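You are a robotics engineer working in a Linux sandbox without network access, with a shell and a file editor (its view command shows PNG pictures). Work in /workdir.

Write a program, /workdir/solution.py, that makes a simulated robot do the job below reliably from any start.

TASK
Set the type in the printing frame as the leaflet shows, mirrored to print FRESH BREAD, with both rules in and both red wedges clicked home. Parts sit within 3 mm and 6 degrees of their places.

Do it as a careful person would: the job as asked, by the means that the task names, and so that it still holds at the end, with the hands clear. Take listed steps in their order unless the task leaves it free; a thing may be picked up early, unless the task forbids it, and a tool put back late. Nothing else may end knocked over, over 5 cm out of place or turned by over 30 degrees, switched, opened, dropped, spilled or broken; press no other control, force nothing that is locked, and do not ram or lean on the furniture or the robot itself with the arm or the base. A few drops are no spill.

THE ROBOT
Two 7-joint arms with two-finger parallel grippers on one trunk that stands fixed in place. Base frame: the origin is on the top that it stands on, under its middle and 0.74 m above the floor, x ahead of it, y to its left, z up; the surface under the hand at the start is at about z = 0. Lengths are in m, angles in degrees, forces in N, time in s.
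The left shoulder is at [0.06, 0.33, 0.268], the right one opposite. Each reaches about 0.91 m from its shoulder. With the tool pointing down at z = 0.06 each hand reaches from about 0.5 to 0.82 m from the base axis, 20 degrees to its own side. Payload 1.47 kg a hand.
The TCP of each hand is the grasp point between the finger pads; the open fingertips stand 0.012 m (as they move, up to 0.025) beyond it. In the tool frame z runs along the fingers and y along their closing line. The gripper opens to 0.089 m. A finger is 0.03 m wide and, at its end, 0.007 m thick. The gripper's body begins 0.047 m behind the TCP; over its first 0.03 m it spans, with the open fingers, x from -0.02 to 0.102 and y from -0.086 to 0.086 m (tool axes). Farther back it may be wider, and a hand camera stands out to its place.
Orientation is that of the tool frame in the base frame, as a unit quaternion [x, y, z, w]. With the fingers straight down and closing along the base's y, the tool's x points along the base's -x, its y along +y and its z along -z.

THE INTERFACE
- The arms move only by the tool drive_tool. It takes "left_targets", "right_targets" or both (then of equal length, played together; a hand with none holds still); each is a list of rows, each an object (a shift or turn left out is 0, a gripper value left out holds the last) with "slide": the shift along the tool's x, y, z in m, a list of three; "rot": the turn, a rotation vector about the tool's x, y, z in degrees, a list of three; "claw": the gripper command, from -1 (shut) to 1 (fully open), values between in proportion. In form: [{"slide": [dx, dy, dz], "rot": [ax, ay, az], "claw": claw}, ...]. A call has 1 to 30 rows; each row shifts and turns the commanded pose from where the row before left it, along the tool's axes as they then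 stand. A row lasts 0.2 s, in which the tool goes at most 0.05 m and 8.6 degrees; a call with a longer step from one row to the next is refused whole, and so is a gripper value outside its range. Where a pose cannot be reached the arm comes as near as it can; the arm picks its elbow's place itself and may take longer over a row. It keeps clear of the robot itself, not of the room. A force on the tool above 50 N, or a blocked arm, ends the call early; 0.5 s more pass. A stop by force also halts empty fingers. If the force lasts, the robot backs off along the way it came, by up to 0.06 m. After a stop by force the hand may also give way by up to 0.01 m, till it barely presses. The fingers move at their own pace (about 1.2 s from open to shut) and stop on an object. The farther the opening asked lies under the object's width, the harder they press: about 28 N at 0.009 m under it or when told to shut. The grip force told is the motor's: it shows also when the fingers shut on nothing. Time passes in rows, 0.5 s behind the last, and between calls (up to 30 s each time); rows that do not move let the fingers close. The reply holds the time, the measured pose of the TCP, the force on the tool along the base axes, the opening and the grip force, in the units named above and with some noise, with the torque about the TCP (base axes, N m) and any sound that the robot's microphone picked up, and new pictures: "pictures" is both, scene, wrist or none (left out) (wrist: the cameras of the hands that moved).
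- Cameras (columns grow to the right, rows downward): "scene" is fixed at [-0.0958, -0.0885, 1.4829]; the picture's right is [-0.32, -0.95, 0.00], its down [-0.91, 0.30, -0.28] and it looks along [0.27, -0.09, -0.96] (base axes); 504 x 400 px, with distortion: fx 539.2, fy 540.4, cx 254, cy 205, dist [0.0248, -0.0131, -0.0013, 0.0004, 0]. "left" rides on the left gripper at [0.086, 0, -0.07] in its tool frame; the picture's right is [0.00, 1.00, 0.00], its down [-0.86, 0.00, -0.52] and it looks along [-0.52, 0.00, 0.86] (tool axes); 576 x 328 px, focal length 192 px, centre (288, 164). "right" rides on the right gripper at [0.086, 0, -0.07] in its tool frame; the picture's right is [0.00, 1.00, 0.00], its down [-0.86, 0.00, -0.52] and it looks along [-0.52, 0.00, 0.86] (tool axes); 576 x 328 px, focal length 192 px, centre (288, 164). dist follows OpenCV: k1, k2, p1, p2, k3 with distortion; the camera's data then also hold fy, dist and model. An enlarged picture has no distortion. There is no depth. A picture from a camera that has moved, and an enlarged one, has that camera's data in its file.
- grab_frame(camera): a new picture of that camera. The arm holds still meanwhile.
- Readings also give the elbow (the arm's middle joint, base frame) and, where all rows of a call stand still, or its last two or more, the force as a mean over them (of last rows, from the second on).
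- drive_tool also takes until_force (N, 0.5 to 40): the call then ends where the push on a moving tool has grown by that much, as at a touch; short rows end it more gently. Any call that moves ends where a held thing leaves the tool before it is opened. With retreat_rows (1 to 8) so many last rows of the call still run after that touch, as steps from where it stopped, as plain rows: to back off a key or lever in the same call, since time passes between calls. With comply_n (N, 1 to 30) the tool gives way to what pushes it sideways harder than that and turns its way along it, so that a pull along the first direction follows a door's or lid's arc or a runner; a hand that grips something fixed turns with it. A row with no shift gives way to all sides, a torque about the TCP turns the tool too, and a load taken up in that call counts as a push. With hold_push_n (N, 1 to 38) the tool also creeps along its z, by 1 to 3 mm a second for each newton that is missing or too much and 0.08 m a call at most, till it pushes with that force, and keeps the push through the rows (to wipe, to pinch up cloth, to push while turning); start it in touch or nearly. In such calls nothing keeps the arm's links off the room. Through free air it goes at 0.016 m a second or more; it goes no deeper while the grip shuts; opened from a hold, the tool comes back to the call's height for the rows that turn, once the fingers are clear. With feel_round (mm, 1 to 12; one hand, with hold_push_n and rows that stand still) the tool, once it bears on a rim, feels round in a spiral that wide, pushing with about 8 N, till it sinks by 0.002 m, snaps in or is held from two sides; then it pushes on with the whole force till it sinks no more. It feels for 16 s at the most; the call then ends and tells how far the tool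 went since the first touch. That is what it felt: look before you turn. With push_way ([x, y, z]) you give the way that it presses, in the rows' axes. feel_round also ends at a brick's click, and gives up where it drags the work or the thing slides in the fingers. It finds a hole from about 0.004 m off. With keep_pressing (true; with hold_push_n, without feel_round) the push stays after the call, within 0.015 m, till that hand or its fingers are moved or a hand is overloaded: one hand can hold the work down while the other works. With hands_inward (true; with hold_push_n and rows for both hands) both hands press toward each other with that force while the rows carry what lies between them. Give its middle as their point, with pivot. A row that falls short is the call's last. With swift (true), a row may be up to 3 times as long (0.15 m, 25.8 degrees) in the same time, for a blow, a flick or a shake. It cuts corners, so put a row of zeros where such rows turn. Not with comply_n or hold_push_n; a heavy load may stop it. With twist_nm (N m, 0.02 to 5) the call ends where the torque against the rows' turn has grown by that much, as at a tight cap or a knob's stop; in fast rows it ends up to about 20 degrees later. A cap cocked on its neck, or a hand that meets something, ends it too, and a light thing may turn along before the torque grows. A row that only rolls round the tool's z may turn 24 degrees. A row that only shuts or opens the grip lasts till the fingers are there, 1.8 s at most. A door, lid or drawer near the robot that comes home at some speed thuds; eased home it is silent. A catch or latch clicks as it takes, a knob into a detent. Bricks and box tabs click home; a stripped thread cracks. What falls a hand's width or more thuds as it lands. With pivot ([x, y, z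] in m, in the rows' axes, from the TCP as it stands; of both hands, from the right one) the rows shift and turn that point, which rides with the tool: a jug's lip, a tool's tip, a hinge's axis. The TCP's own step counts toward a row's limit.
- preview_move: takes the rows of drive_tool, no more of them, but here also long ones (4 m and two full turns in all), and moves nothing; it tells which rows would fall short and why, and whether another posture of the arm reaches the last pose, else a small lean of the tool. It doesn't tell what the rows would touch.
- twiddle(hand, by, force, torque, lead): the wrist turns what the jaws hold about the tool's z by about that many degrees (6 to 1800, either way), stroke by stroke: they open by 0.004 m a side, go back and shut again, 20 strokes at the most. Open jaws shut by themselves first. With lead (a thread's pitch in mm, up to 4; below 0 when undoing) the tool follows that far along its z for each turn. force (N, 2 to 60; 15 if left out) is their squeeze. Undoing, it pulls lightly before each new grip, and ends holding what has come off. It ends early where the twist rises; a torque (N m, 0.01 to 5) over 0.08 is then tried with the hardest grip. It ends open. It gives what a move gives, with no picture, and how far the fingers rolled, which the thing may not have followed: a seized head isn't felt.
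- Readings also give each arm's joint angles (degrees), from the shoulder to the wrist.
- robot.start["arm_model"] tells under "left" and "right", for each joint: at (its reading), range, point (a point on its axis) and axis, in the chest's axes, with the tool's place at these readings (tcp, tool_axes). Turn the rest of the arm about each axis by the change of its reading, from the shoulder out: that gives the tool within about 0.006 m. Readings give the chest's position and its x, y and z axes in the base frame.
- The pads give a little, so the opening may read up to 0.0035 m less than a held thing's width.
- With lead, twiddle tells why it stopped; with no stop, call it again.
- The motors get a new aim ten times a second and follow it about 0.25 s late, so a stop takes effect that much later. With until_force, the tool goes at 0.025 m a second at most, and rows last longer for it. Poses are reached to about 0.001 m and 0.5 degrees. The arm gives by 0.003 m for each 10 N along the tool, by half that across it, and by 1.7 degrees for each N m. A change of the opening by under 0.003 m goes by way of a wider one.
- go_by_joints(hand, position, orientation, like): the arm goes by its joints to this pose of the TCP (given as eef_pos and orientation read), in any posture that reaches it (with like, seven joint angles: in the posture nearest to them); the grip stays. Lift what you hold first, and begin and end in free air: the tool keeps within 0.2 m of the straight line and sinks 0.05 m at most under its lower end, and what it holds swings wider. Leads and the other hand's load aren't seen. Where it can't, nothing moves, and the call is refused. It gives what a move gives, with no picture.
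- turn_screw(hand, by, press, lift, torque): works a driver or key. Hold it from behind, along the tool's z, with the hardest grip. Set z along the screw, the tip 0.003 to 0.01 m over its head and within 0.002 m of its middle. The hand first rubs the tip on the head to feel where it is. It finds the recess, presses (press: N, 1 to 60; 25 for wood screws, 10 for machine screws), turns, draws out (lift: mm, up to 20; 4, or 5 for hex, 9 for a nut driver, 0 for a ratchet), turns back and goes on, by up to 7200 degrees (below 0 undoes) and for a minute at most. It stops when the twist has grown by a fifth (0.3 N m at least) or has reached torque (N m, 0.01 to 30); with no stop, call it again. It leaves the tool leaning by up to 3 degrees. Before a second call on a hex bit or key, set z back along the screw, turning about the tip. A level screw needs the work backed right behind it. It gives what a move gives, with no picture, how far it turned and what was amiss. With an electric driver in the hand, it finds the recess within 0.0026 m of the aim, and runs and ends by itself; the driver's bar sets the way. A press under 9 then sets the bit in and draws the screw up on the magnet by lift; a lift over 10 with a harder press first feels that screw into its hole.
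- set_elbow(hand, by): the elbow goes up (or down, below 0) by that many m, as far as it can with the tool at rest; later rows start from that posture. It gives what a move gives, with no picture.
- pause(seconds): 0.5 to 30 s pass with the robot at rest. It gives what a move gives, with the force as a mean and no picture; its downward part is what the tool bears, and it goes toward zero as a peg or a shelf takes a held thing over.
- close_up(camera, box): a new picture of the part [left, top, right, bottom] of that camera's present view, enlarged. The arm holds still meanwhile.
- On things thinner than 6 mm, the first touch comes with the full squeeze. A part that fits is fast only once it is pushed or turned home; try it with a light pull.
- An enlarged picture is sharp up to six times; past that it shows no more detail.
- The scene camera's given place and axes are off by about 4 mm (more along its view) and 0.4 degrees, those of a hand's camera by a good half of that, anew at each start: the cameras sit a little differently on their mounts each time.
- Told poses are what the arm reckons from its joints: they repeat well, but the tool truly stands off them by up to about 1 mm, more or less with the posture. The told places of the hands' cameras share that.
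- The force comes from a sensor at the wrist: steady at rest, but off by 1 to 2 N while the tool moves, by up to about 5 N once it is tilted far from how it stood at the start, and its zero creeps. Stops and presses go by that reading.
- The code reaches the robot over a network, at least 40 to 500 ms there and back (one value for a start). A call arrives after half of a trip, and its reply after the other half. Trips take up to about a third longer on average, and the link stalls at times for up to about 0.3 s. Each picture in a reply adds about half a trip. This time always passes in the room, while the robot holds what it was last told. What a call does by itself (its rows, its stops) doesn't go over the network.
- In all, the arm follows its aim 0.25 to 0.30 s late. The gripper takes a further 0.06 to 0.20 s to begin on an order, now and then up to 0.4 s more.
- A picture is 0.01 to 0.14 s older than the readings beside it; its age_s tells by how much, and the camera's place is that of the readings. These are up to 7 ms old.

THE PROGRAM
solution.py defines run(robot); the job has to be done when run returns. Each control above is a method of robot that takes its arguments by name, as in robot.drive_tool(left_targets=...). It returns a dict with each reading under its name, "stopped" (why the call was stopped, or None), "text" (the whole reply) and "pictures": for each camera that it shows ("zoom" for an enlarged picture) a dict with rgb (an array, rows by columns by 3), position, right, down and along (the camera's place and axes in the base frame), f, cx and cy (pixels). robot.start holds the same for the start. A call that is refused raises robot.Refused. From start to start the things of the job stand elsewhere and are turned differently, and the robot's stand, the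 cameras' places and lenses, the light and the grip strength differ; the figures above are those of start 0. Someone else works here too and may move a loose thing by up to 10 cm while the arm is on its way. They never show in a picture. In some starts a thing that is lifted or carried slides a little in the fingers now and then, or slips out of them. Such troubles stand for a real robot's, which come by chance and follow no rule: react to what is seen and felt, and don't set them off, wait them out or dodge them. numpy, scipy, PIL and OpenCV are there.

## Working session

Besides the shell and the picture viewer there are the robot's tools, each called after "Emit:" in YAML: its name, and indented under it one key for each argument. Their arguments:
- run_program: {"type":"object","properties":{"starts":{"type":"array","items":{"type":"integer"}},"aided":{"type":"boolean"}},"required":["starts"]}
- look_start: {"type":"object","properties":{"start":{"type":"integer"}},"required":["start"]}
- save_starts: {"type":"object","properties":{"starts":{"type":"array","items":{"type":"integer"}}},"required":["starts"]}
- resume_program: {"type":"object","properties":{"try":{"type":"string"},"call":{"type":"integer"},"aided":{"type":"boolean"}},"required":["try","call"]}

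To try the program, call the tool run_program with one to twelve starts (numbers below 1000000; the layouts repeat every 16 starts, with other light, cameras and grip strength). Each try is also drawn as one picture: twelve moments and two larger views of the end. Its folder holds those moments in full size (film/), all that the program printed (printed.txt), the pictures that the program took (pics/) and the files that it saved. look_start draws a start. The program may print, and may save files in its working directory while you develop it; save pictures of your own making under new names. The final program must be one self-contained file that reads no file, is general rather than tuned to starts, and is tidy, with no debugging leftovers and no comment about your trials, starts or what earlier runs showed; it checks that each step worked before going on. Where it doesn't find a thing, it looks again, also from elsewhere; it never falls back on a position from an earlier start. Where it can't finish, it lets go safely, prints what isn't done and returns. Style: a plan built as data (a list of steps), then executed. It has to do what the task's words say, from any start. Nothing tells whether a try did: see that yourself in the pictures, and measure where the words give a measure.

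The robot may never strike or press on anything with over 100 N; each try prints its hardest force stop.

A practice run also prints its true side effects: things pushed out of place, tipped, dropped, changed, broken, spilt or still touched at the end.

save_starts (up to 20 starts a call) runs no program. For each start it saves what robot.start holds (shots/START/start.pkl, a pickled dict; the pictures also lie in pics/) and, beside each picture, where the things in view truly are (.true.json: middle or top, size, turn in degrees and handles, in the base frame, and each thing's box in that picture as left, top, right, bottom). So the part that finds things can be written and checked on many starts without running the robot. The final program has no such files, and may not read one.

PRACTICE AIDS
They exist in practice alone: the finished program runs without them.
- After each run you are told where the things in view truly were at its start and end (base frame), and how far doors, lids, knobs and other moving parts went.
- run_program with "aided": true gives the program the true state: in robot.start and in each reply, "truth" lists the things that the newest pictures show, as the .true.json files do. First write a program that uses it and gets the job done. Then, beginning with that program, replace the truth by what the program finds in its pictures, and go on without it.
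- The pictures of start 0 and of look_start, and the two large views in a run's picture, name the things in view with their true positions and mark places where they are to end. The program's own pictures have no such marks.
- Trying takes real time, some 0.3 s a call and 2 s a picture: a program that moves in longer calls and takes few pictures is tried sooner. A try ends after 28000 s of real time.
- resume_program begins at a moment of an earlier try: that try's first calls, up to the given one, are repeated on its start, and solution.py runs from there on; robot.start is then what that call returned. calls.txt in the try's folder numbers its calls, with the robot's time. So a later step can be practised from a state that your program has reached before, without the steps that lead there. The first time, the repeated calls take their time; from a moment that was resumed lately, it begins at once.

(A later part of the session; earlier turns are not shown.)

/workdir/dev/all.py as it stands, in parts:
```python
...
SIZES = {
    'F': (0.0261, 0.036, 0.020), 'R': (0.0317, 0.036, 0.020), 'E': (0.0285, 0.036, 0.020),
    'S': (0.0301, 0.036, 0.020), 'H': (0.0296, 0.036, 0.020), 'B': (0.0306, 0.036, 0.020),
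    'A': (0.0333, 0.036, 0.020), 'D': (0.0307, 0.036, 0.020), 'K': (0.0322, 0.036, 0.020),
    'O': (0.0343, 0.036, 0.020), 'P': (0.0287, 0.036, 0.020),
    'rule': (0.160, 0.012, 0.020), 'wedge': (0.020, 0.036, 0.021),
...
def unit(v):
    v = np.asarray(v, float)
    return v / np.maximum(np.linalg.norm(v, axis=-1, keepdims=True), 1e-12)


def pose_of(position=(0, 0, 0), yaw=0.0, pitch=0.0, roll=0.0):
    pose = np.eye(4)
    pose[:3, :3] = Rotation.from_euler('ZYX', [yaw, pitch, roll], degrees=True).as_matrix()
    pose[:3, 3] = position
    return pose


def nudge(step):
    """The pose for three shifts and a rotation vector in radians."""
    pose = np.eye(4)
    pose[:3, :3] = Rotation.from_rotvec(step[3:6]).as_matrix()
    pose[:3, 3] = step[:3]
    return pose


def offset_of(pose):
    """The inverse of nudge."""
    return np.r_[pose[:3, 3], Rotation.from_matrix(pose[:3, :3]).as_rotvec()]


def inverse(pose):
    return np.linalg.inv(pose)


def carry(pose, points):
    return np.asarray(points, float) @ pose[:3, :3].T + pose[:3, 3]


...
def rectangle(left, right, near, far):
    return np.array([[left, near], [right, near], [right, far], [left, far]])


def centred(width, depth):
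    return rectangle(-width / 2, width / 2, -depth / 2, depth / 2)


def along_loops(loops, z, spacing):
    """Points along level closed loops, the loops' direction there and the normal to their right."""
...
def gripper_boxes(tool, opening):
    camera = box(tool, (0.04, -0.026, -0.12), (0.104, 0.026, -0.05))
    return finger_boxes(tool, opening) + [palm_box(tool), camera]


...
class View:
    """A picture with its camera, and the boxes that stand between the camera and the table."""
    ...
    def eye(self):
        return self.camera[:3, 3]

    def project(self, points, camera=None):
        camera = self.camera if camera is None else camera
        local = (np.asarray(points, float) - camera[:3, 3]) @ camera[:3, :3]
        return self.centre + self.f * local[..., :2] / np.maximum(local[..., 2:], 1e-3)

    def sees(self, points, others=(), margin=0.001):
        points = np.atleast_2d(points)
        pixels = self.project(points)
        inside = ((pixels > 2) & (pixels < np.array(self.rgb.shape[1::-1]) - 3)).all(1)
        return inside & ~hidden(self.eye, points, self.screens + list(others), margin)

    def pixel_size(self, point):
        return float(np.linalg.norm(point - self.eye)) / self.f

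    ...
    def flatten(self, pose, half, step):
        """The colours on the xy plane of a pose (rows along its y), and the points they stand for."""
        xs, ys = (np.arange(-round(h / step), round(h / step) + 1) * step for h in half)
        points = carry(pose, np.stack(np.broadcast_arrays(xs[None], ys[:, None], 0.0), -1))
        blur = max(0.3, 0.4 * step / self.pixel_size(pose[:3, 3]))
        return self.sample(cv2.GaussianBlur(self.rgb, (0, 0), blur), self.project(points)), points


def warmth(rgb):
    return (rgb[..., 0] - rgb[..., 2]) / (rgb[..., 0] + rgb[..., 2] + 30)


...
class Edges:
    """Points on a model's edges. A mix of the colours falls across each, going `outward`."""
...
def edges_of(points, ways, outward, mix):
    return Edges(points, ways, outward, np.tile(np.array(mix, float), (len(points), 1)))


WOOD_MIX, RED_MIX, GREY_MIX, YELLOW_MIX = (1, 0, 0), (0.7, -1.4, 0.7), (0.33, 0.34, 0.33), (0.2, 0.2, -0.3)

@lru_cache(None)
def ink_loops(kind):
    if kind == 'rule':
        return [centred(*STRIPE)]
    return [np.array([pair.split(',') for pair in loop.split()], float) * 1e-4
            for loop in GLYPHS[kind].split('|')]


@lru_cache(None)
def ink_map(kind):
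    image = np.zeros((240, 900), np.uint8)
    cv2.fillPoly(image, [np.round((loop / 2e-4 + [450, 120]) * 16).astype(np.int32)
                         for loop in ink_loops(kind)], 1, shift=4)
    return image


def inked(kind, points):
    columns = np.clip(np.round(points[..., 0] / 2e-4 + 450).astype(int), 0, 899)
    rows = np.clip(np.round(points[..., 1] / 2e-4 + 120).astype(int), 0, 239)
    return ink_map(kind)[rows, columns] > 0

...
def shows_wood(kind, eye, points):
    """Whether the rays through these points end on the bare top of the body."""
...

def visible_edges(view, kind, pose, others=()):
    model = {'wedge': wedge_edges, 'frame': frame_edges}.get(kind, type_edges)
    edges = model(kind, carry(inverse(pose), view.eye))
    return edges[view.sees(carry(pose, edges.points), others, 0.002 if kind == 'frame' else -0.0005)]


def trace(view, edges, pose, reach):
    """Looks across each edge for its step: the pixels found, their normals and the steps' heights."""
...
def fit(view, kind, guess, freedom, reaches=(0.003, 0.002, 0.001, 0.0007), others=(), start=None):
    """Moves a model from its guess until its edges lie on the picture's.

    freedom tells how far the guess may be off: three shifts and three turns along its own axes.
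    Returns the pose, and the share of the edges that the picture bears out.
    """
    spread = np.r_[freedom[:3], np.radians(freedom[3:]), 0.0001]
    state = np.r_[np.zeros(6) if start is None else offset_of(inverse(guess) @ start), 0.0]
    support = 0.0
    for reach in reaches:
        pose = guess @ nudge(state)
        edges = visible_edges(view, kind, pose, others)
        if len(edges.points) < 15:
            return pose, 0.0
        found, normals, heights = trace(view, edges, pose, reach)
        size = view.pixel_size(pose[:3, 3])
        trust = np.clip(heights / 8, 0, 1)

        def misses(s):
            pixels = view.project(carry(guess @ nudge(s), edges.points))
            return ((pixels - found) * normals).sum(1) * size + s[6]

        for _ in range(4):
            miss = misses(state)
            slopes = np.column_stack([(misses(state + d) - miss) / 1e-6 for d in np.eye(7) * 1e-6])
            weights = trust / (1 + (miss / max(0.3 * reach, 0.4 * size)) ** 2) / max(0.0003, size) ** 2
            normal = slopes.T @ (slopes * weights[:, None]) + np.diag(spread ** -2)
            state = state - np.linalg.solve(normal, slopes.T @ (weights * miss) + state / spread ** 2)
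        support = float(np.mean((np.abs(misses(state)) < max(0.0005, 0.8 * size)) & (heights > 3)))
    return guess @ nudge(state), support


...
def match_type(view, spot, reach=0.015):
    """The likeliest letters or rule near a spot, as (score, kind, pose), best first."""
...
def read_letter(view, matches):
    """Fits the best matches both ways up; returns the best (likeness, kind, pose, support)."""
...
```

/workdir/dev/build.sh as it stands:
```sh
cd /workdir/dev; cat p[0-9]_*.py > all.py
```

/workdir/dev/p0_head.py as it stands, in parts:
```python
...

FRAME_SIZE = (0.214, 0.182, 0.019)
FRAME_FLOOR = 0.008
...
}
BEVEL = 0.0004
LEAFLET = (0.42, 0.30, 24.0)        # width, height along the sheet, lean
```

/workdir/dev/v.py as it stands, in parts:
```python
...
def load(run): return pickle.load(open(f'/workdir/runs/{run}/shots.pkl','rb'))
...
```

View /tmp/008_start7.png

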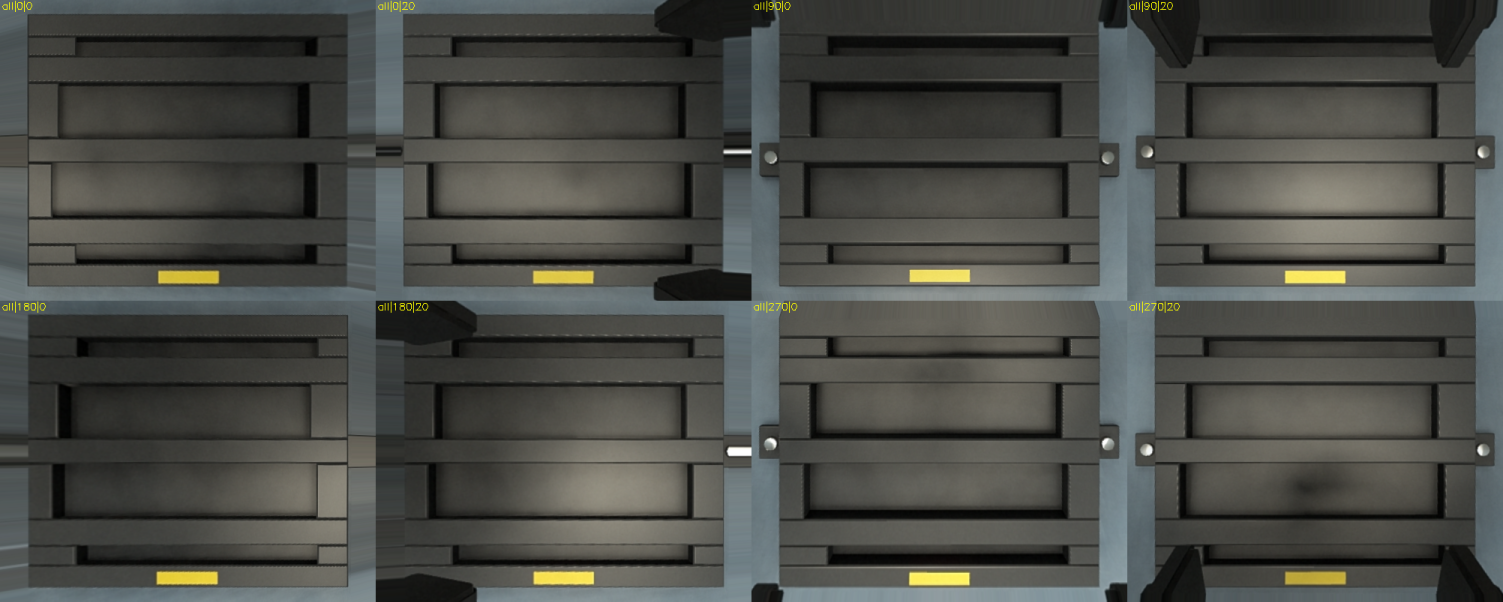

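View /tmp/a.png

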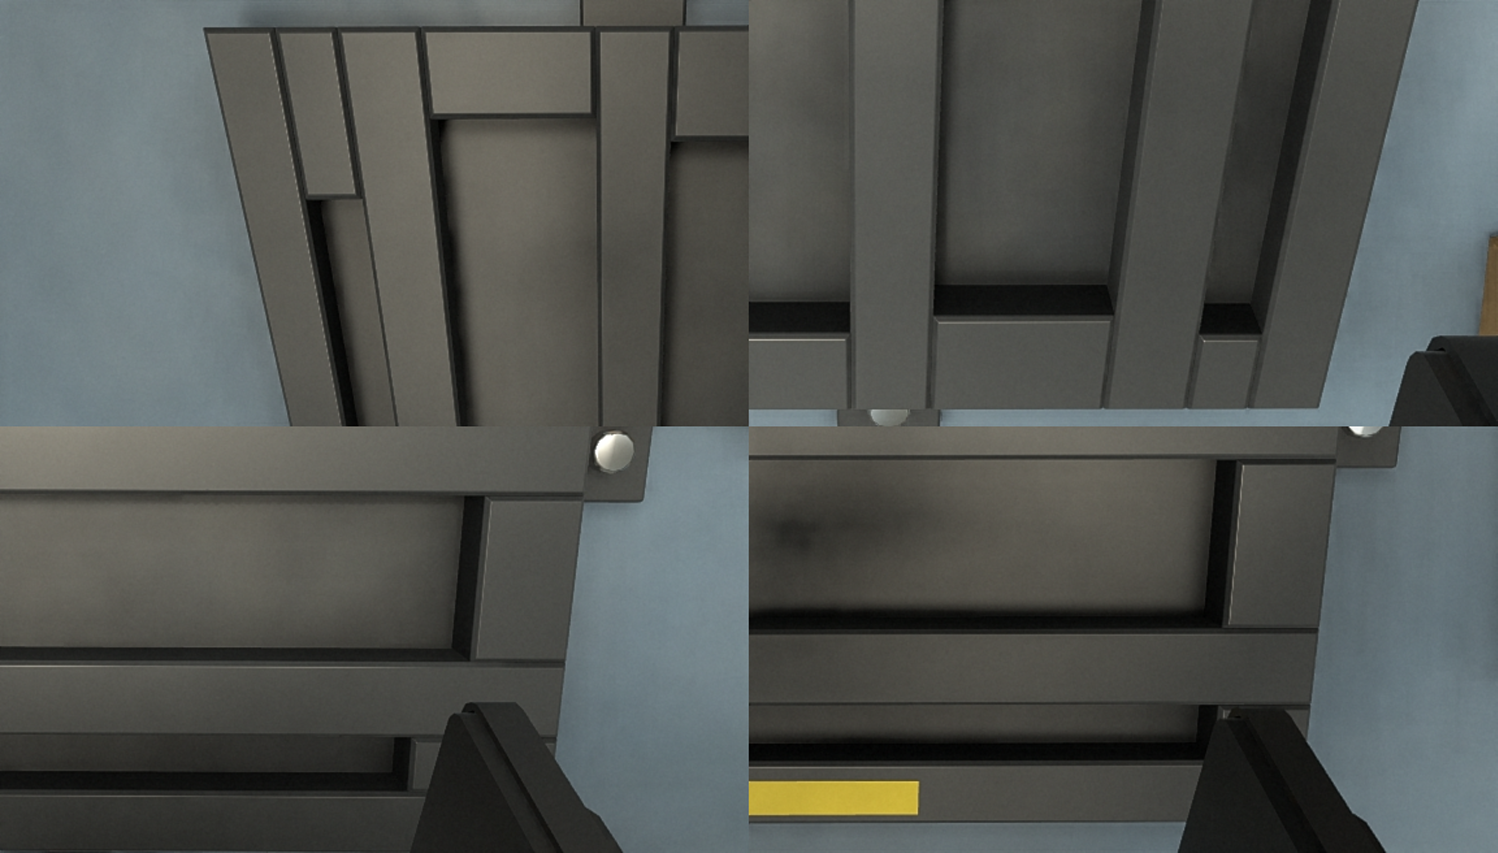

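```bash
cd /workdir/dev; cat > t5.py <<'EOF'
from all import *
import v
np.set_printoptions(precision=2, suppress=True, linewidth=220)
P=dict(ox=107,oy=91,ml=-20,mr=20,mn=-87.5,mf=-79.5,rl=-75,rr=87,al=-86,ar=82.5,bl=-90.5,br=87,y1=8,y2=46,y3=62,y4=76,n1=-8,n2=-46,n3=-62,n4=-76,b=1.0,bo=0.5,top=19)
def model(P,eye):
    top=P['top']; b=P['b']; out=[]
    pockets={'fr':('rl','rr','y3','y4'),'a':('al','ar','y1','y2'),'b':('bl','br','n2','n1'),'nr':('rl','rr','n4','n3')}
    def side(name,a,c,n,kind):
        a,c,n=map(lambda q:np.array(q,float),(a,c,n))
        cnt=int(np.linalg.norm(c-a)/3); t=(np.arange(cnt)+1)/(cnt+1)
        pts=np.c_[a+t[:,None]*(c-a),np.full(cnt,top)]; n3=np.r_[n,0]
        slope=((eye*1000-pts)@n3)/(eye[2]*1000-top)
        for p,s in zip(pts,slope):
            out.append((name,kind,p,np.r_[unit(c-a),0],n3,s))
    for l,r,n,f in pockets.values():
        side(l,(P[l],P[n]+2),(P[l],P[f]-2),(1,0),'rim'); side(r,(P[r],P[n]+2),(P[r],P[f]-2),(-1,0),'rim')
        side(n,(P[l],P[n]),(P[r],P[n]),(0,1),'rim'); side(f,(P[l],P[f]),(P[r],P[f]),(0,-1),'rim')
    side('ml',(P['ml'],P['mn']),(P['ml'],P['mf']),(-1,0),'mark'); side('mr',(P['mr'],P['mn']),(P['mr'],P['mf']),(1,0),'mark')
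    side('mn',(P['ml'],P['mn']),(P['mr'],P['mn']),(0,-1),'mark'); side('mf',(P['ml'],P['mf']),(P['mr'],P['mf']),(0,1),'mark')
    for s in(-1,1):
        side('ox',(s*P['ox'],15),(s*P['ox'],P['oy']),(s,0),'out'); side('ox',(s*P['ox'],-15),(s*P['ox'],-P['oy']),(s,0),'out'); side('oy',(-P['ox'],s*P['oy']),(P['ox'],s*P['oy']),(0,s),'out')
    res=[]
    for name,kind,p,w,n,s in out:
        if kind=='rim':
            q=p-[0,0,b] if s>0 else p-n*P['bo']; res.append((name,kind,q,w,n,GREY_MIX,s))
        elif kind=='mark': res.append((name,kind,p,w,n,YELLOW_MIX,s))
        elif s<0: res.append((name,kind,p-[0,0,b] if s>-1 else p-n*b,w,-n,GREY_MIX,s))
    return res
groups=[]
for run in ('008_start3','008_start7'):
    s=v.load(run); frame=s['frame']
    for key in [k[4:] for k in s if k.startswith('all')]:
        views=[View(s['q%d|%s'%(i,key)],screens=gripper_boxes(s['all|'+key]['tool'],0.0888)[:-1]) for i in range(4)]
        p=s['all|'+key]; va=View(p,screens=views[0].screens)
        pose,_=fit(va,'frame',frame,(0.01,0.01,0.006,1,1,3),(0.005,0.003,0.002,0.001,0.0007))
        groups.append([run,key,views,pose,frame])
names=[k for k in P if k not in('top',)]
for it in range(4):
    obs=[]
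    for gi,(run,key,views,pose,frame) in enumerate(groups):
        m=model(P,carry(inverse(pose),views[0].eye))
        E=Edges(np.array([e[2] for e in m])/1000,np.array([e[3] for e in m]),np.array([e[4] for e in m]),np.array([e[5] for e in m],float))
        for view in views:
            keep=view.sees(carry(pose,E.points),margin=0.003)
            if keep.sum()<5: continue
            found,normals,h=trace(view,E[keep],pose,0.0012)
            obs.append((gi,view,np.nonzero(keep)[0],found,normals,h,m))
    # linear system
    A=[];y=[];W=[];info=[]
    n=len(groups)*6+len(names)
    for gi,view,idx,found,normals,h,m in obs:
        pose=groups[gi][3]; pts=np.array([m[i][2] for i in idx])/1000; size=view.pixel_size(pose[:3,3])
        f=lambda pose,pts:((view.project(carry(pose,pts))-found)*normals).sum(1)*size*1000
        r=f(pose,pts); J=np.zeros((len(idx),n))
        for k in range(6): J[:,gi*6+k]=(f(pose@nudge(np.eye(6)[k]*1e-6),pts)-r)/1e-3
        for k,nm in enumerate(names):
            d=np.zeros_like(pts)
            for j,i in enumerate(idx):
                name,kind,q,w,nn,_,s=m[i]
                if name==nm: d[j]=np.abs(nn)*(np.sign(q) if kind=='out' else 1)
                if nm=='b' and kind=='rim' and s>0: d[j]=[0,0,-1]
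                if nm=='b' and kind=='out': d[j]=[0,0,-1] if s>-1 else nn
                if nm=='bo' and kind=='rim' and s<=0: d[j]=-nn
            if d.any(): J[:,len(groups)*6+k]=(f(pose,pts+d*1e-6)-r)/1e-3
        s=np.array([m[i][6] for i in idx]); rim=np.array([m[i][1]=='rim' for i in idx])
        w=np.clip(h/8,0,1)/(1+(r/0.3)**2)*np.where(rim&(s>-0.02)&(s<0.08),0.01,1)
        A.append(J);y.append(r);W.append(w); info+=[(m[i][0],m[i][1],m[i][6],rr,hh,gi) for i,rr,hh in zip(idx,r,h)]
    A=np.vstack(A);y=np.concatenate(y);W=np.concatenate(W)
    prior=np.r_[np.full(len(groups)*6,1e-6),[1e5 if nm in('ox',) else 1e-2 for nm in names]]
    N=A.T@(A*W[:,None])+np.diag(prior)
    d=-np.linalg.solve(N,A.T@(W*y))
    for gi,g in enumerate(groups): g[3]=g[3]@nudge(d[gi*6:gi*6+6]*1e-3)
    for k,nm in enumerate(names): P[nm]+=d[len(groups)*6+k]
    print(it,np.sqrt((W*y*y).sum()/W.sum()),{k:round(float(x),2) for k,x in P.items()})
for kind in('rim','out','mark'):
    for lo,hi in zip([-3,-1,-.6,-.3,-.1,0,.05,.1,.2,.4,.7],[-1,-.6,-.3,-.1,0,.05,.1,.2,.4,.7,3]):
        r=np.array([(i[3],i[4]) for i in info if i[1]==kind and lo<=i[2]<hi])
        if len(r): print(kind,lo,hi,len(r),np.percentile(r[:,0],[10,30,50,70,90]),np.percentile(r[:,1],[10,50,90]))
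for run,key,views,pose,frame in groups:
    d=offset_of(inverse(frame)@pose); print(run,key,d[:3]*1000,np.degrees(d[3:]))
import pickle; pickle.dump([(g[0],g[1],g[2][0].told,g[3],g[4]) for g in groups],open('/tmp/groups.pkl','wb'))
EOF
python3 t5.py
```

```text
0 0.34227492135352233 {'ox': 107.0, 'oy': 91.05, 'ml': -19.86, 'mr': 19.92, 'mn': -87.96, 'mf': -79.83, 'rl': -74.69, 'rr': 86.53, 'al': -85.92, 'ar': 82.4, 'bl': -90.39, 'br': 86.92, 'y1': 7.91, 'y2': 45.82, 'y3': 62.05, 'y4': 76.03, 'n1': -7.87, 'n2': -46.25, 'n3': -62.14, 'n4': -75.96, 'b': 1.61, 'bo': 0.63, 'top': 19.0}
1 0.16972890855802303 {'ox': 107.0, 'oy': 91.09, 'ml': -19.85, 'mr': 19.9, 'mn': -88.12, 'mf': -79.98, 'rl': -74.49, 'rr': 86.4, 'al': -85.93, 'ar': 82.44, 'bl': -90.37, 'br': 86.92, 'y1': 7.88, 'y2': 45.78, 'y3': 62.18, 'y4': 76.03, 'n1': -7.97, 'n2': -46.42, 'n3': -62.23, 'n4': -76.02, 'b': 1.6, 'bo': 0.69, 'top': 19.0}
2 0.14332610482981362 {'ox': 107.0, 'oy': 91.1, 'ml': -19.85, 'mr': 19.9, 'mn': -88.16, 'mf': -80.02, 'rl': -74.43, 'rr': 86.36, 'al': -85.93, 'ar': 82.45, 'bl': -90.38, 'br': 86.92, 'y1': 7.87, 'y2': 45.82, 'y3': 62.23, 'y4': 76.03, 'n1': -8.02, 'n2': -46.46, 'n3': -62.26, 'n4': -76.04, 'b': 1.59, 'bo': 0.71, 'top': 19.0}
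3 0.14075432742338634 {'ox': 107.0, 'oy': 91.1, 'ml': -19.85, 'mr': 19.9, 'mn': -88.16, 'mf': -80.02, 'rl': -74.42, 'rr': 86.35, 'al': -85.94, 'ar': 82.46, 'bl': -90.38, 'br': 86.92, 'y1': 7.86, 'y2': 45.89, 'y3': 62.23, 'y4': 76.04, 'n1': -8.03, 'n2': -46.47, 'n3': -62.26, 'n4': -76.04, 'b': 1.61, 'bo': 0.71, 'top': 19.0}
rim -1 -0.6 230 [-0.37 -0.27 -0.08  0.13  0.2 ] [12.08 20.25 37.61]
rim -0.6 -0.3 976 [-0.11 -0.02  0.01  0.04  0.41] [13.86 21.06 35.08]
rim -0.3 -0.1 834 [-1.24 -0.1  -0.04 -0.01  0.03] [20.7  33.15 47.93]
rim -0.1 0 2007 [-0.11 -0.04 -0.01  0.03  0.19] [18.57 31.93 47.1 ]
rim 0 0.05 232 [0.7  0.73 0.78 0.81 0.9 ] [25.36 38.07 54.36]
rim 0.05 0.1 73 [0.77 0.83 0.89 0.93 0.94] [23.3  40.75 46.43]
rim 0.1 0.2 585 [-0.12 -0.02  0.44  0.64  0.94] [23.14 36.22 56.15]
rim 0.2 0.4 1923 [-0.14 -0.05 -0.    0.1   0.79] [20.46 28.69 50.57]
rim 0.4 0.7 1486 [-0.13 -0.05 -0.02  0.01  0.15] [21.24 28.77 43.53]
rim 0.7 3 372 [-0.06 -0.02  0.06  0.12  1.01] [22.05 33.48 51.55]
out -3 -1 35 [-0.01  0.01  0.02  0.04  0.06] [21.03 31.22 41.6 ]
out -1 -0.6 579 [-0.07 -0.02  0.02  0.05  0.1 ] [ 4.53 38.48 51.31]
out -0.6 -0.3 2148 [-0.06 -0.02  0.01  0.03  0.06] [31.27 43.47 52.63]
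out -0.1 0 365 [-0.3  -0.14 -0.04  0.03  0.22] [ 1.13 34.99 50.94]
mark -1 -0.6 36 [-0.04 -0.01 -0.    0.01  0.04] [27.13 32.64 36.83]
mark -0.6 -0.3 123 [-0.08 -0.05 -0.03 -0.01  0.02] [25.84 30.45 33.19]
mark -0.3 -0.1 22 [-0.08 -0.03  0.01  0.05  0.11] [23.98 29.98 33.68]
mark -0.1 0 69 [-0.1  -0.07 -0.03 -0.01  0.04] [23.32 29.7  31.99]
mark 0 0.05 45 [-0.05  0.05  0.08  0.13  0.15] [22.53 27.72 29.3 ]
mark 0.2 0.4 60 [0.   0.03 0.04 0.08 0.15] [24.42 29.9  34.59]
mark 0.4 0.7 55 [-0.02 -0.01  0.01  0.03  0.08] [24.07 30.51 32.57]
mark 0.7 3 36 [-0.15 -0.08 -0.07 -0.06 -0.03] [27.21 32.24 36.23]
008_start3 0|0 [-0.37  2.7   2.11] [-0.09 -0.16 -0.19]
008_start3 0|20 [-5.37  2.55  2.74] [-0.19 -0.1  -0.24]
008_start3 90|0 [-5.63 -1.54  2.28] [-0.    0.11 -0.19]
008_start3 90|20 [-5.59 -0.2   2.93] [-0.15  0.   -0.22]
008_start3 180|0 [-1.45  0.08  2.55] [-0.33 -0.02 -0.18]
008_start3 180|20 [-2.65  0.11  3.07] [-0.21 -0.01 -0.24]
008_start3 270|0 [-2.61  3.76  2.34] [-0.08 -0.15 -0.22]
008_start3 270|20 [-2.7  3.2  2.8] [-0.27 -0.15 -0.24]
008_start7 0|0 [1.32 5.44 0.27] [-0.07 -0.17 -0.  ]
008_start7 0|20 [ 1.13  5.74 -0.56] [-0.05 -0.14 -0.01]
008_start7 90|0 [-3.29  4.53 -0.39] [ 0.01  0.03 -0.01]
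008_start7 90|20 [-3.11  4.48 -1.14] [-0.12  0.12 -0.03]
008_start7 180|0 [-2.55  0.45 -0.06] [-0.27  0.04 -0.  ]
008_start7 180|20 [-2.1   0.31 -0.86] [-0.25  0.05 -0.04]
008_start7 270|0 [2.33 1.07 0.07] [-0.18 -0.14  0.01]
008_start7 270|20 [ 1.82  1.63 -0.91] [-0.34 -0.08 -0.03]
```

```bash
cd /workdir/dev; cat > t6.py <<'EOF'
from all import *
import v,pickle
np.set_printoptions(precision=2, suppress=True, linewidth=220)
G=pickle.load(open('/tmp/groups.pkl','rb'))
def solve(scale_free):
    def misses(s):
        out=[]
        for i,run in enumerate(('008_start3','008_start7')):
            q=s[i*9:i*9+9]
            for r,key,told,pose,frame in G:
                if r!=run: continue
                seen=inverse(told)@pose@pose_of((0,0,0.019)); seen[:3,3]*=1+s[18]*scale_free
                F=frame@nudge([q[6],q[7],0.019,0,0,q[8]])
                out+=list(offset_of(inverse(F)@told@nudge(q[:6])@seen)/[4e-4,4e-4,4e-4,.002,.002,.001])
            out+=list(q[:3]/0.0025)+list(q[3:6]/0.0044)
        return np.r_[out,s[18]]
    r=least_squares(misses,np.zeros(19),x_scale=1e-3)
    cov=np.linalg.inv(r.jac.T@r.jac)
    print('cost',r.cost,'scale',r.x[18]*100,np.sqrt(cov[18,18])*100)
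    for i in range(2): print(r.x[i*9:i*9+3]*1000,np.degrees(r.x[i*9+3:i*9+6]),r.x[i*9+6:i*9+8]*1000,np.sqrt(np.diag(cov))[i*9:i*9+8]*1000)
    print(r.fun[:48].reshape(-1,6)*[.4,.4,.4,.115,.115,.057])
solve(0);solve(1)
s=v.load('004_start3')
cv2.imwrite('/tmp/a.png',cv2.resize(s['leaf8']['rgb'][20:310,130:500],None,fx=4,fy=4,interpolation=cv2.INTER_CUBIC)[:,:,::-1])
EOF
python3 t6.py
```

```text
cost 117.41838135466877 scale 0.0 100.0
[-1.15  0.57  2.85] [ 0.06 -0.04 -0.15] [-3.32  1.38] [0.24 0.2  0.14 0.7  1.24 2.81 0.14 0.14]
[-2.23 -1.04 -1.  ] [ 0.1  -0.1  -0.01] [-0.57  3.01] [0.25 0.2  0.14 0.7  1.23 2.79 0.14 0.14]
[[ 4.63 -0.   -0.15 -0.2  -0.1   0.01]
 [-1.19 -0.11  0.04 -0.25 -0.03 -0.  ]
 [-0.93 -1.19  0.02 -0.07  0.    0.01]
 [-0.95 -0.65  0.22 -0.21 -0.06  0.01]
 [ 0.13  0.16  0.3  -0.22 -0.08  0.02]
 [-0.25  0.11  0.36 -0.15 -0.08 -0.01]
 [-0.69  0.67  0.09 -0.02 -0.04 -0.02]
 [-0.76  1.01  0.1  -0.21 -0.08 -0.01]]
cost 116.77921943744875 scale -0.6053404364951428 0.5354002564900285
[-1.14  0.41  4.07] [ 0.06 -0.04 -0.15] [-3.3   1.37] [0.24 0.24 1.09 0.7  1.24 2.81 0.14 0.14]
[-2.21 -1.19  0.24] [ 0.1  -0.1  -0.01] [-0.56  2.99] [0.25 0.24 1.1  0.7  1.23 2.79 0.14 0.14]
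[[ 4.56 -0.   -0.07 -0.2  -0.1   0.01]
 [-1.17 -0.11 -0.04 -0.25 -0.03 -0.  ]
 [-0.92 -1.22  0.11 -0.07  0.    0.01]
 [-0.94 -0.64  0.13 -0.21 -0.06  0.01]
 [ 0.17  0.16  0.38 -0.22 -0.08  0.02]
 [-0.25  0.11  0.27 -0.15 -0.08 -0.01]
 [-0.69  0.71  0.17 -0.02 -0.04 -0.02]
 [-0.75  1.    0.01 -0.21 -0.08 -0.01]]
```

View /tmp/a.png

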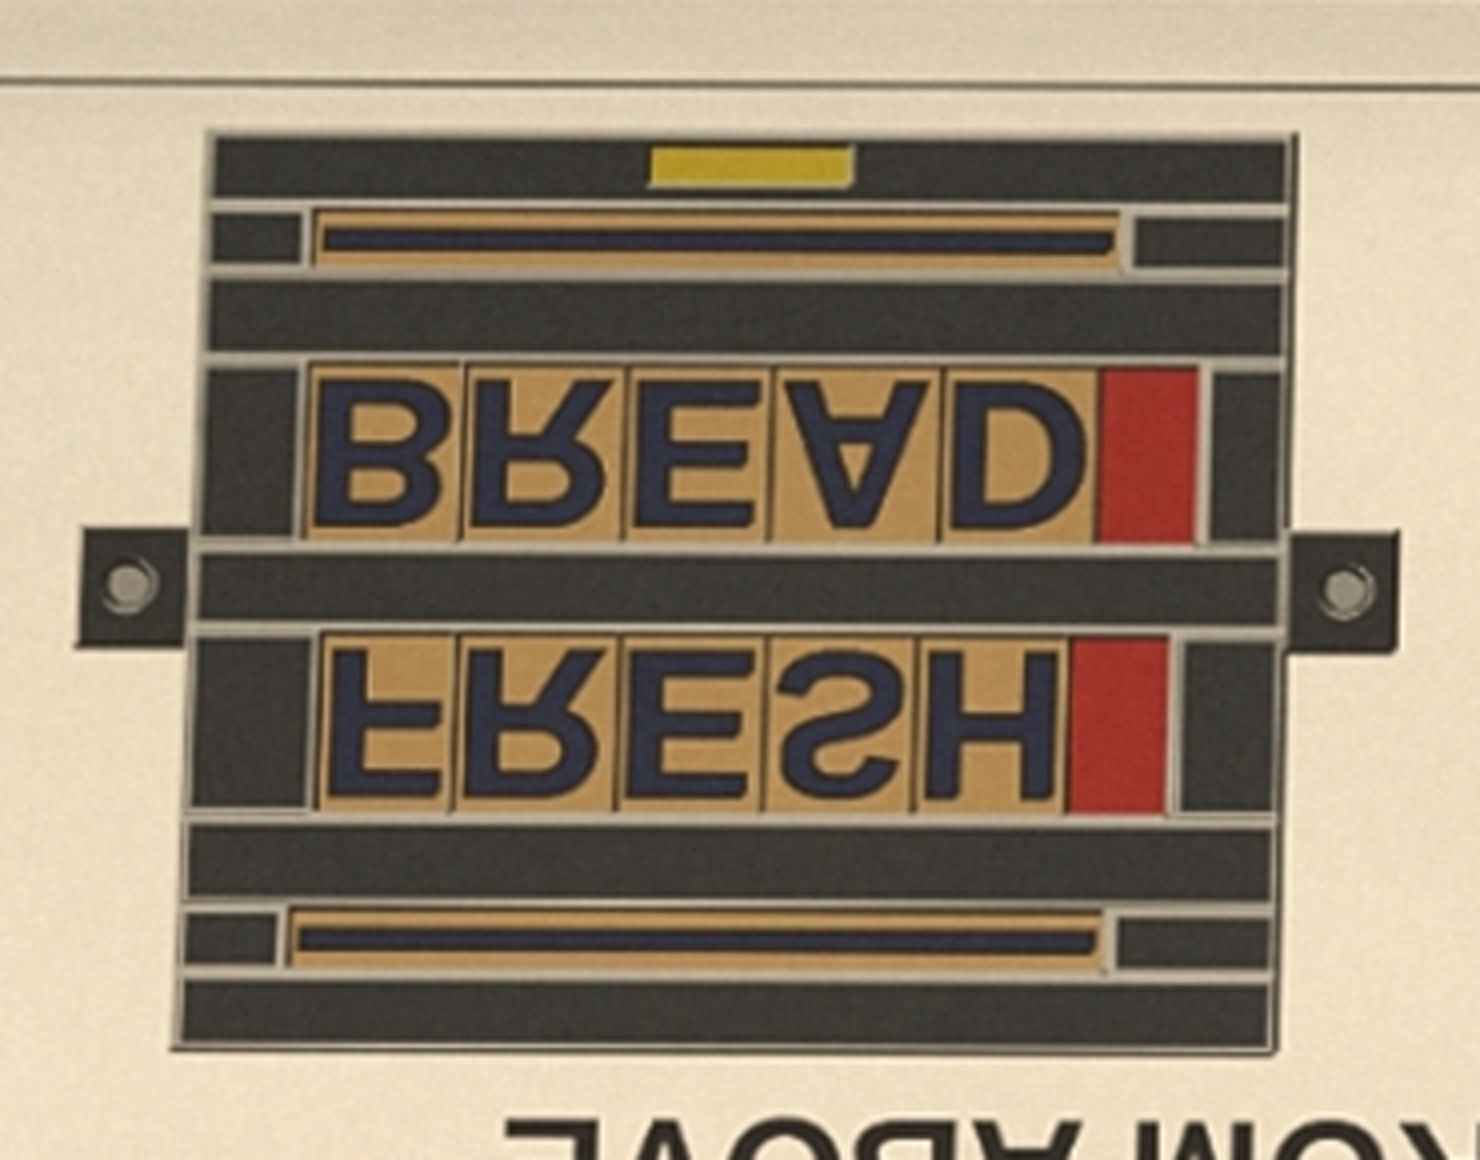

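```bash
cd /workdir/dev; cat > t7.py <<'EOF'
from all import *
import v
np.set_printoptions(precision=2, suppress=True, linewidth=220)
s=v.load('004_start3'); im=s['leaf8']['rgb'].astype(np.float32)
big=np.array([[207,130],[1293,132],[1275,1050],[174,1046]],float)
src=(big+.5)/4-.5+[130,20]
dst=np.array([[107,-91],[-107,-91],[-107,91],[107,91]],float)
H=cv2.getPerspectiveTransform(dst.astype(np.float32),src.astype(np.float32))
res=0.1
xs=np.arange(-115,115,res); ys=np.arange(-98,98,res)
def rect(H):
    X,Y=np.meshgrid(xs,ys); q=cv2.perspectiveTransform(np.stack([X,Y],-1).astype(np.float32),H)
    return cv2.remap(im,q[...,0],q[...,1],cv2.INTER_CUBIC)
R=rect(H)
def peaks(p,ax,thr):
    d=np.gradient(cv2.GaussianBlur(p[None],(0,0),2)[0]); out=[]
    for i in range(5,len(d)-5):
        if abs(d[i])>thr and abs(d[i])==np.abs(d[i-4:i+5]).max(): out.append('%s%.1f'%('+' if d[i]>0 else 'v',ax[i]))
    return ' '.join(out)
for name,y0,y1 in (('far rule wood',73,74),('far rule ink',68.5,69.5),('near rule ink',-69.5,-68.5),('far row edge',10.3,11),('far row edge',43.3,44),('near row',-11,-10.3),('near row',-44,-43.3),('mark',-85,-83)):
    band=R[(ys>y0)&(ys<y1)].mean(0); print(name,peaks(band[:,0],xs,1.2))
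for x0,x1 in ((-100,-95),(-80,-72),(-10,10)):
    band=R[:,(xs>x0)&(xs<x1)].mean(1); print(x0,peaks(band[:,0],ys,1.5))
for word,yc,right in (('FRESH',27,82),('BREAD',-27,86.5)):
    x=right
    for k in word:
        w=SIZES[k][0]*1000; cx=x-w/2; x-=w+0.4
        t=cv2.resize(ink_map(k).astype(np.float32),None,fx=2,fy=2)[240-165:240+165,900-int(w*5-12):900+int(w*5-12)]
        i0=int((cx+115)/res); j0=int((yc+98)/res); hh,ww=t.shape[0]//2+25,t.shape[1]//2+25
        sc=cv2.matchTemplate(-R[j0-hh:j0+hh,i0-ww:i0+ww,0],t,cv2.TM_CCOEFF_NORMED)
        j,i=np.unravel_index(sc.argmax(),sc.shape); print(k,round(xs[i0]+(i-25)*res,1),round(ys[j0]+(j-25)*res,1),sc.max().round(3),'w',w)
EOF
python3 t7.py
```

```text
far rule wood v-107.8 +-106.5 v-105.1 +-75.7 v84.6 +86.2 v87.9 +105.7 +107.5
far rule ink v-107.8 +-106.6 v-105.1 v-77.3 +-75.7 v-72.0 +83.6 v84.9 +86.2 v87.9 +105.7 +107.7
near rule ink v-108.1 +-106.5 v-105.4 +-103.9 +-76.1 v-72.3 +83.4 v84.8 +85.9 v87.5 +105.6 +107.5
far row edge +-107.7 v-105.3 +-87.7 +-86.2 v-84.8 v-66.1 +-64.8 v-36.3 +-34.7 v-6.9 +-5.4 v21.7 +23.4 v53.7 +54.9 v56.4 v80.4 +81.5 v83.1 +105.5 v108.1
far row edge +-109.5 v-107.9 +-106.3 v-105.2 +-87.6 +-86.0 v-84.8 v-66.1 +-64.7 v-63.2 v-36.3 +-34.6 v-6.7 +-5.4 v21.8 +23.3 v53.6 +55.1 v80.2 +81.8 v83.1 +105.4 +107.7
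near row +-107.7 v-105.5 +-92.0 v-89.2 +-87.8 v-70.9 +-69.1 v-39.8 +-38.5 v-6.7 +-5.1 v22.0 +23.4 v53.8 +55.0 v84.4 +86.0 v87.5 +105.5 v108.0
near row v-108.1 +-106.6 v-105.1 +-91.8 v-89.4 v-71.1 +-69.2 v-40.2 +-38.6 v-6.8 +-5.3 v21.7 +23.5 v53.9 +54.9 v55.8 v84.6 +85.8 v87.3 +105.6 +106.3 +107.4
mark v-108.2 +-106.8 v-105.3 +-20.6 v19.2 +20.8 +105.4 +107.1 +107.8
-100 v-90.7 v-89.1 +-76.7 v-73.9 +-63.9 v-62.1 v-60.5 +-46.1 v-42.8 +-9.3 +-8.3 v-6.1 +7.6 v10.6 +44.1 +45.8 v47.6 +49.1 +61.9 +63.7 v65.0 +75.2 v78.0 +90.4 v91.3 +92.4
-80 v-89.1 +-76.7 v-75.5 v-74.5 +-63.9 v-61.8 v-60.6 +-46.3 v-44.5 +-42.9 +-8.6 v-6.6 +7.5 v8.9 +10.6 +44.8 v47.2 +61.6 +63.0 v65.0 +75.3 v78.0 +90.3 v91.4 +92.4
-10 v-91.4 v-89.5 +-87.6 v-79.5 +-77.2 v-75.6 +-73.9 v-71.4 +-66.7 v-60.9 +-46.3 v-44.8 +-43.2 v-41.3 +-35.8 v-29.1 +-23.4 v-17.0 +-11.7 +-8.8 v-6.5 +7.3 v8.8 +10.2 v12.5 +18.1 v24.6 +30.0 v36.7 +42.0 +44.7 v47.2 +61.7 v63.2 +64.5 v67.6 +72.2 +75.7 v77.9 +90.0 v91.0 +92.4 v94.2
F 67.4 26.8 0.936 w 26.1
R 38.5 26.9 0.924 w 31.7
E 8.2 27.1 0.904 w 28.5
S -20.6 27.1 0.852 w 30.099999999999998
H -50.5 27.2 0.923 w 29.6
B 70.0 -26.7 0.907 w 30.599999999999998
R 38.7 -26.7 0.925 w 31.7
E 8.3 -26.5 0.896 w 28.5
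A -22.4 -26.5 0.935 w 33.300000000000004
D -54.6 -26.3 0.901 w 30.700000000000003
```

```bash
cd /workdir/dev; python3 - <<'EOF'
import re
s=open('p0_head.py').read()
a=s.index('FRAME_SIZE ='); b=s.index('LEAFLET =')
s=s[:a]+'''BEVEL = 0.0004

FRAME_SIZE = (0.214, 0.1822, 0.019)
FRAME_FLOOR = 0.008
FRAME_BEVEL = (0.0007, 0.0016)      # how far it shows on the top and down a wall
FRAME_MARK = (-0.0199, 0.0199, -0.0881, -0.080)     # left, right, near, far
POCKETS = {
    'far rule': (-0.0744, 0.0864, 0.0622, 0.076),
    'far row': (-0.0859, 0.0825, 0.008, 0.0461),
    'near row': (-0.0904, 0.0869, -0.0461, -0.008),
    'near rule': (-0.0744, 0.0864, -0.076, -0.0622),
}
'''+s[b:]
open('p0_head.py','w').write(s)
s=open('p3_vision.py').read()
a=s.index('@lru_cache(None)\ndef frame_outlines'); b=s.index('def visible_edges')
s=s[:a]+'''@lru_cache(None)
def frame_outlines():
    width, depth, top = FRAME_SIZE
    pockets = [rectangle(*pocket)[::-1] for pocket in POCKETS.values()]
    return (edges_of(*along_loops(pockets, top, 0.003), GREY_MIX),
            edges_of(*along_loops([centred(width, depth)[::-1]], top - FRAME_BEVEL[1], 0.003), GREY_MIX),
            edges_of(*along_loops([rectangle(*FRAME_MARK)], top, 0.002), YELLOW_MIX))


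def frame_edges(_, eye):
    """The rims of the pockets, the outer rim where the table shows beyond it, and the yellow mark."""
    rims, outer, mark = frame_outlines()
    rim_slope, outer_slope = (((eye - e.points) * e.outward).sum(1) / (eye[2] - FRAME_SIZE[2]) for e in (rims, outer))
    tops, walls = rims[rim_slope < 0.08], rims[rim_slope > 0.2]
    tops.points -= FRAME_BEVEL[0] * tops.outward
    walls.points[:, 2] -= FRAME_BEVEL[1]
    return tops + walls + outer[(outer_slope > 0.1) & (outer_slope < 1.3)] + mark


'''+s[b:]
s=s.replace('''        support = float(np.mean((np.abs(misses(state)) < max(0.0005, 0.8 * size)) & (heights > 3)))
''','''        borne_out = (np.abs(misses(state)) < max(0.0005, 0.8 * size)) & (heights > 3)
        level = np.abs(edges.ways[:, 0]) > 0.7
        support = min(float(borne_out[group].mean()) for group in (level, ~level) if group.sum() >= 8)
''').replace('if len(edges.points) < 15:','if len(edges.points) < 16:').replace("Returns the pose, and the share of the edges that the picture bears out.","Returns the pose, and the share of its edges that the picture bears out, in their weaker direction.")
open('p3_vision.py','w').write(s)
EOF
sh build.sh; cat t1.py; cat t3.py; cat > t8.py <<'EOF'
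from all import *
import v,glob
for r in (0,1,2,4,7,9,13,15):
    s=v.load('007_start%d'%r); out=[]
    for k,p in s.items():
        if k.startswith('z|letter'):
            c=np.array(eval(k.split('|')[2])); view=View(p,screens=gripper_boxes(np.r_[np.c_[p['tool'][1],p['tool'][0]],[[0,0,0,1]]],0.0888)[:-1])
            l,kind,pose,sup=read_letter(view,match_type(view,c))
            w,d,h=SIZES[kind]
            rgb,pts=view.flatten(pose@pose_of((0,0,h)),(w/2-.001,d/2-.001),0.0005)
            wood=shows_wood(kind,carry(inverse(pose),view.eye),carry(inverse(pose),pts))
            out.append('%s %.2f %.2f w%.2f i%.2f'%(kind,l,sup,np.median(warmth(rgb)[wood]),np.median(warmth(rgb)[~wood])))
    print(r,' | '.join(out))
EOF
python3 t8.py
```

```text
from all import *
from v import *
import glob,time
np.set_printoptions(precision=1,suppress=True,legacy='1.25',linewidth=200)
res=[];bad=[]
t0=time.time()
for run in sorted(glob.glob('/workdir/runs/007_*')):
    S=load(run.split('/')[-1]); T={'z|%s|%s'%(t['name'],tuple(t['centre'])):t for t in S['truth']}
    for k,t in T.items():
        if k in S and 'letter' in k:
            v=View(S[k]); m=match_type(v,np.array(t['centre'])+[0.008,-0.006,0])
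            l,kind,pose,sup=read_letter(v,m)
            L=t['name'][7].upper()
            if kind!=L: print('BAD',run[-2:],k,[(round(a,2),b) for a,b,c in m],kind,l); continue
            dy=wrap(yaw_of(pose)-t['yaw'])
            res.append((m[0][0],m[1][0] if len(m)>1 else 0,l,sup,abs(wrap(2*dy)/2),(pose[2,3]-t['foot_top_z'][0])*1e3,tilt_of(pose)))
            if abs(dy)>3 and L!='O' or t['tilt'] or l<0.8: print(run[-2:],L,'dyaw %.1f tilt %.1f/%s l %.2f sup %.2f'%(dy,tilt_of(pose),t['tilt'],l,sup))
res=np.array(res); np.set_printoptions(precision=2)
print(len(res),time.time()-t0); print(np.percentile(res,[0,5,50,95,100],axis=0))
from all import *
from v import *
import glob,time
np.set_printoptions(precision=3,suppress=True,legacy='1.25',linewidth=200)
def mk(p):
    T=np.eye(4); T[:3,3],T[:3,:3]=p['tool']
    return View(p,screens=gripper_boxes(T,0.0888)[:-1])
ims=[]
for run in sorted(glob.glob('/workdir/runs/007_*')):
    S=load(run.split('/')[-1])
    lf=[t for t in S['truth'] if t['name']=='leaflet']
    out=[]
    for k in ('s_left_in','s_right_in'):
        v=mk(S[k]); F=max([read_frame(v,*m) for m in marks_in(v)],key=lambda r:r[1])[0]
        F=pose_of((*F[:2,3],0),yaw_of(F))
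        sc,L=read_leaflet(v,F); out.append((round(sc,3),L[:2,3],round(yaw_of(L),1)))
    print(run[-2:],out,lf and (np.array(lf[0]['centre'][:2])-[0.0965,0],lf[0]['yaw']))
    if run[-2:] in ('15','t9','t4'):
      for k in ('s_left_mid','s_right_mid','s_right_in'):
        v=mk(S[k]); im=S[k]['rgb'].copy(); c=corners(leaflet_box(L))[[0,1,5,4]]
        cv2.polylines(im,[v.project(c).astype(np.int32)],True,(0,255,0),1)
        for b in (box(np.eye(4),(-0.11,-0.03,0.06),(0.07,0.03,0.11)),box(np.eye(4),(-0.05,-0.05,0),(0.05,0.05,0.06))):
            cv2.polylines(im,[cv2.convexHull(v.project(corners(b)).astype(np.int32))],True,(255,0,0),1)
        ims.append(im)
montage(ims,3,'/tmp/m0.png')
0 F 0.96 0.80 w0.23 i-0.15 | R 0.96 0.99 w0.22 i-0.13 | E 0.96 0.85 w0.23 i-0.12 | H 0.95 0.67 w0.23 i-0.11 | B 0.94 0.89 w0.23 i-0.13 | R 0.95 0.88 w0.24 i-0.17 | E 0.94 0.77 w0.26 i-0.13 | S 0.89 0.59 w0.23 i-0.06 | A 0.97 0.98 w0.23 i-0.07 | D 0.96 0.88 w0.23 i-0.14 | K 0.97 0.97 w0.23 i-0.07
1 S 0.91 0.69 w0.24 i-0.06 | E 0.95 0.77 w0.26 i-0.12 | D 0.96 0.86 w0.25 i-0.10 | O 0.94 0.82 w0.23 i-0.06 | A 0.97 0.93 w0.23 i-0.05 | K 0.97 1.00 w0.24 i-0.09 | F 0.97 0.77 w0.24 i-0.06 | R 0.95 0.90 w0.24 i-0.08 | P 0.96 0.85 w0.23 i-0.05 | E 0.95 0.75 w0.27 i-0.14 | B 0.95 0.93 w0.25 i-0.06 | R 0.96 0.89 w0.25 i-0.06
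2 F 0.93 0.90 w0.20 i-0.16 | H 0.92 0.72 w0.25 i-0.22 | B 0.94 0.86 w0.17 i-0.11 | R 0.96 0.77 w0.19 i-0.14 | E 0.95 0.87 w0.16 i-0.15 | A 0.97 0.98 w0.14 i-0.14 | D 0.96 0.82 w0.16 i-0.19 | K 0.96 0.97 w0.15 i-0.15 | R 0.96 0.94 w0.18 i-0.13 | E 0.95 0.82 w0.16 i-0.09 | O 0.91 0.57 w0.21 i-0.16
4 B 0.93 0.91 w0.23 i-0.13 | O 0.94 0.70 w0.22 i-0.13 | E 0.95 1.00 w0.22 i-0.12 | A 0.97 0.99 w0.21 i-0.12 | D 0.93 0.77 w0.22 i-0.15 | K 0.95 0.98 w0.21 i-0.13 | E 0.95 0.62 w0.23 i-0.14 | S 0.92 0.72 w0.22 i-0.11 | H 0.96 0.69 w0.24 i-0.14 | F 0.94 0.97 w0.22 i-0.12 | R 0.94 0.94 w0.21 i-0.11 | R 0.95 0.92 w0.21 i-0.12 | P 0.97 0.92 w0.23 i-0.11
7 O 0.95 0.79 w0.26 i-0.12 | S 0.93 0.71 w0.24 i-0.07 | E 0.95 0.97 w0.22 i-0.03 | A 0.97 0.89 w0.25 i-0.13 | K 0.98 0.99 w0.21 i-0.04 | E 0.96 0.75 w0.27 i-0.15 | H 0.95 0.66 w0.24 i-0.07 | R 0.95 0.89 w0.23 i-0.09 | D 0.95 0.82 w0.27 i-0.19 | F 0.97 0.68 w0.23 i0.04 | R 0.97 0.91 w0.26 i-0.02 | B 0.95 0.86 w0.26 i-0.04 | P 0.97 0.93 w0.27 i-0.00
9 R 0.95 0.86 w0.26 i-0.16 | D 0.94 0.88 w0.21 i-0.10 | O 0.92 0.71 w0.24 i-0.18 | S 0.92 0.77 w0.17 i-0.04 | E 0.95 0.94 w0.23 i-0.13 | E 0.94 0.75 w0.24 i-0.18 | K 0.97 0.78 w0.22 i-0.10 | F 0.97 0.88 w0.25 i-0.06 | R 0.93 0.81 w0.20 i0.01 | H 0.97 0.98 w0.23 i-0.01 | B 0.93 0.87 w0.21 i0.00 | P 0.97 0.90 w0.26 i-0.05
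13 R 0.96 0.87 w0.28 i-0.15 | R 0.95 0.88 w0.28 i-0.20 | S 0.90 0.62 w0.24 i-0.09 | A 0.95 0.95 w0.19 i0.01 | D 0.95 0.77 w0.20 i-0.00 | O 0.95 0.81 w0.25 i-0.13 | E 0.95 0.86 w0.21 i-0.04 | E 0.95 0.88 w0.27 i-0.20 | K 0.97 0.78 w0.24 i-0.04 | F 0.93 0.82 w0.18 i0.03 | H 0.96 1.00 w0.27 i-0.08 | B 0.95 0.89 w0.21 i-0.01 | P 0.97 0.95 w0.24 i-0.04
15 F 0.94 0.92 w0.22 i-0.13 | E 0.95 0.85 w0.20 i-0.11 | B 0.94 0.93 w0.20 i-0.10 | A 0.96 0.98 w0.23 i-0.10 | S 0.89 0.68 w0.25 i-0.14 | E 0.97 0.95 w0.23 i-0.09 | K 0.98 0.87 w0.22 i-0.08 | R 0.96 0.96 w0.19 i-0.08 | R 0.94 0.91 w0.20 i-0.09 | P 0.97 0.90 w0.23 i-0.12 | O 0.92 0.55 w0.23 i-0.12
```

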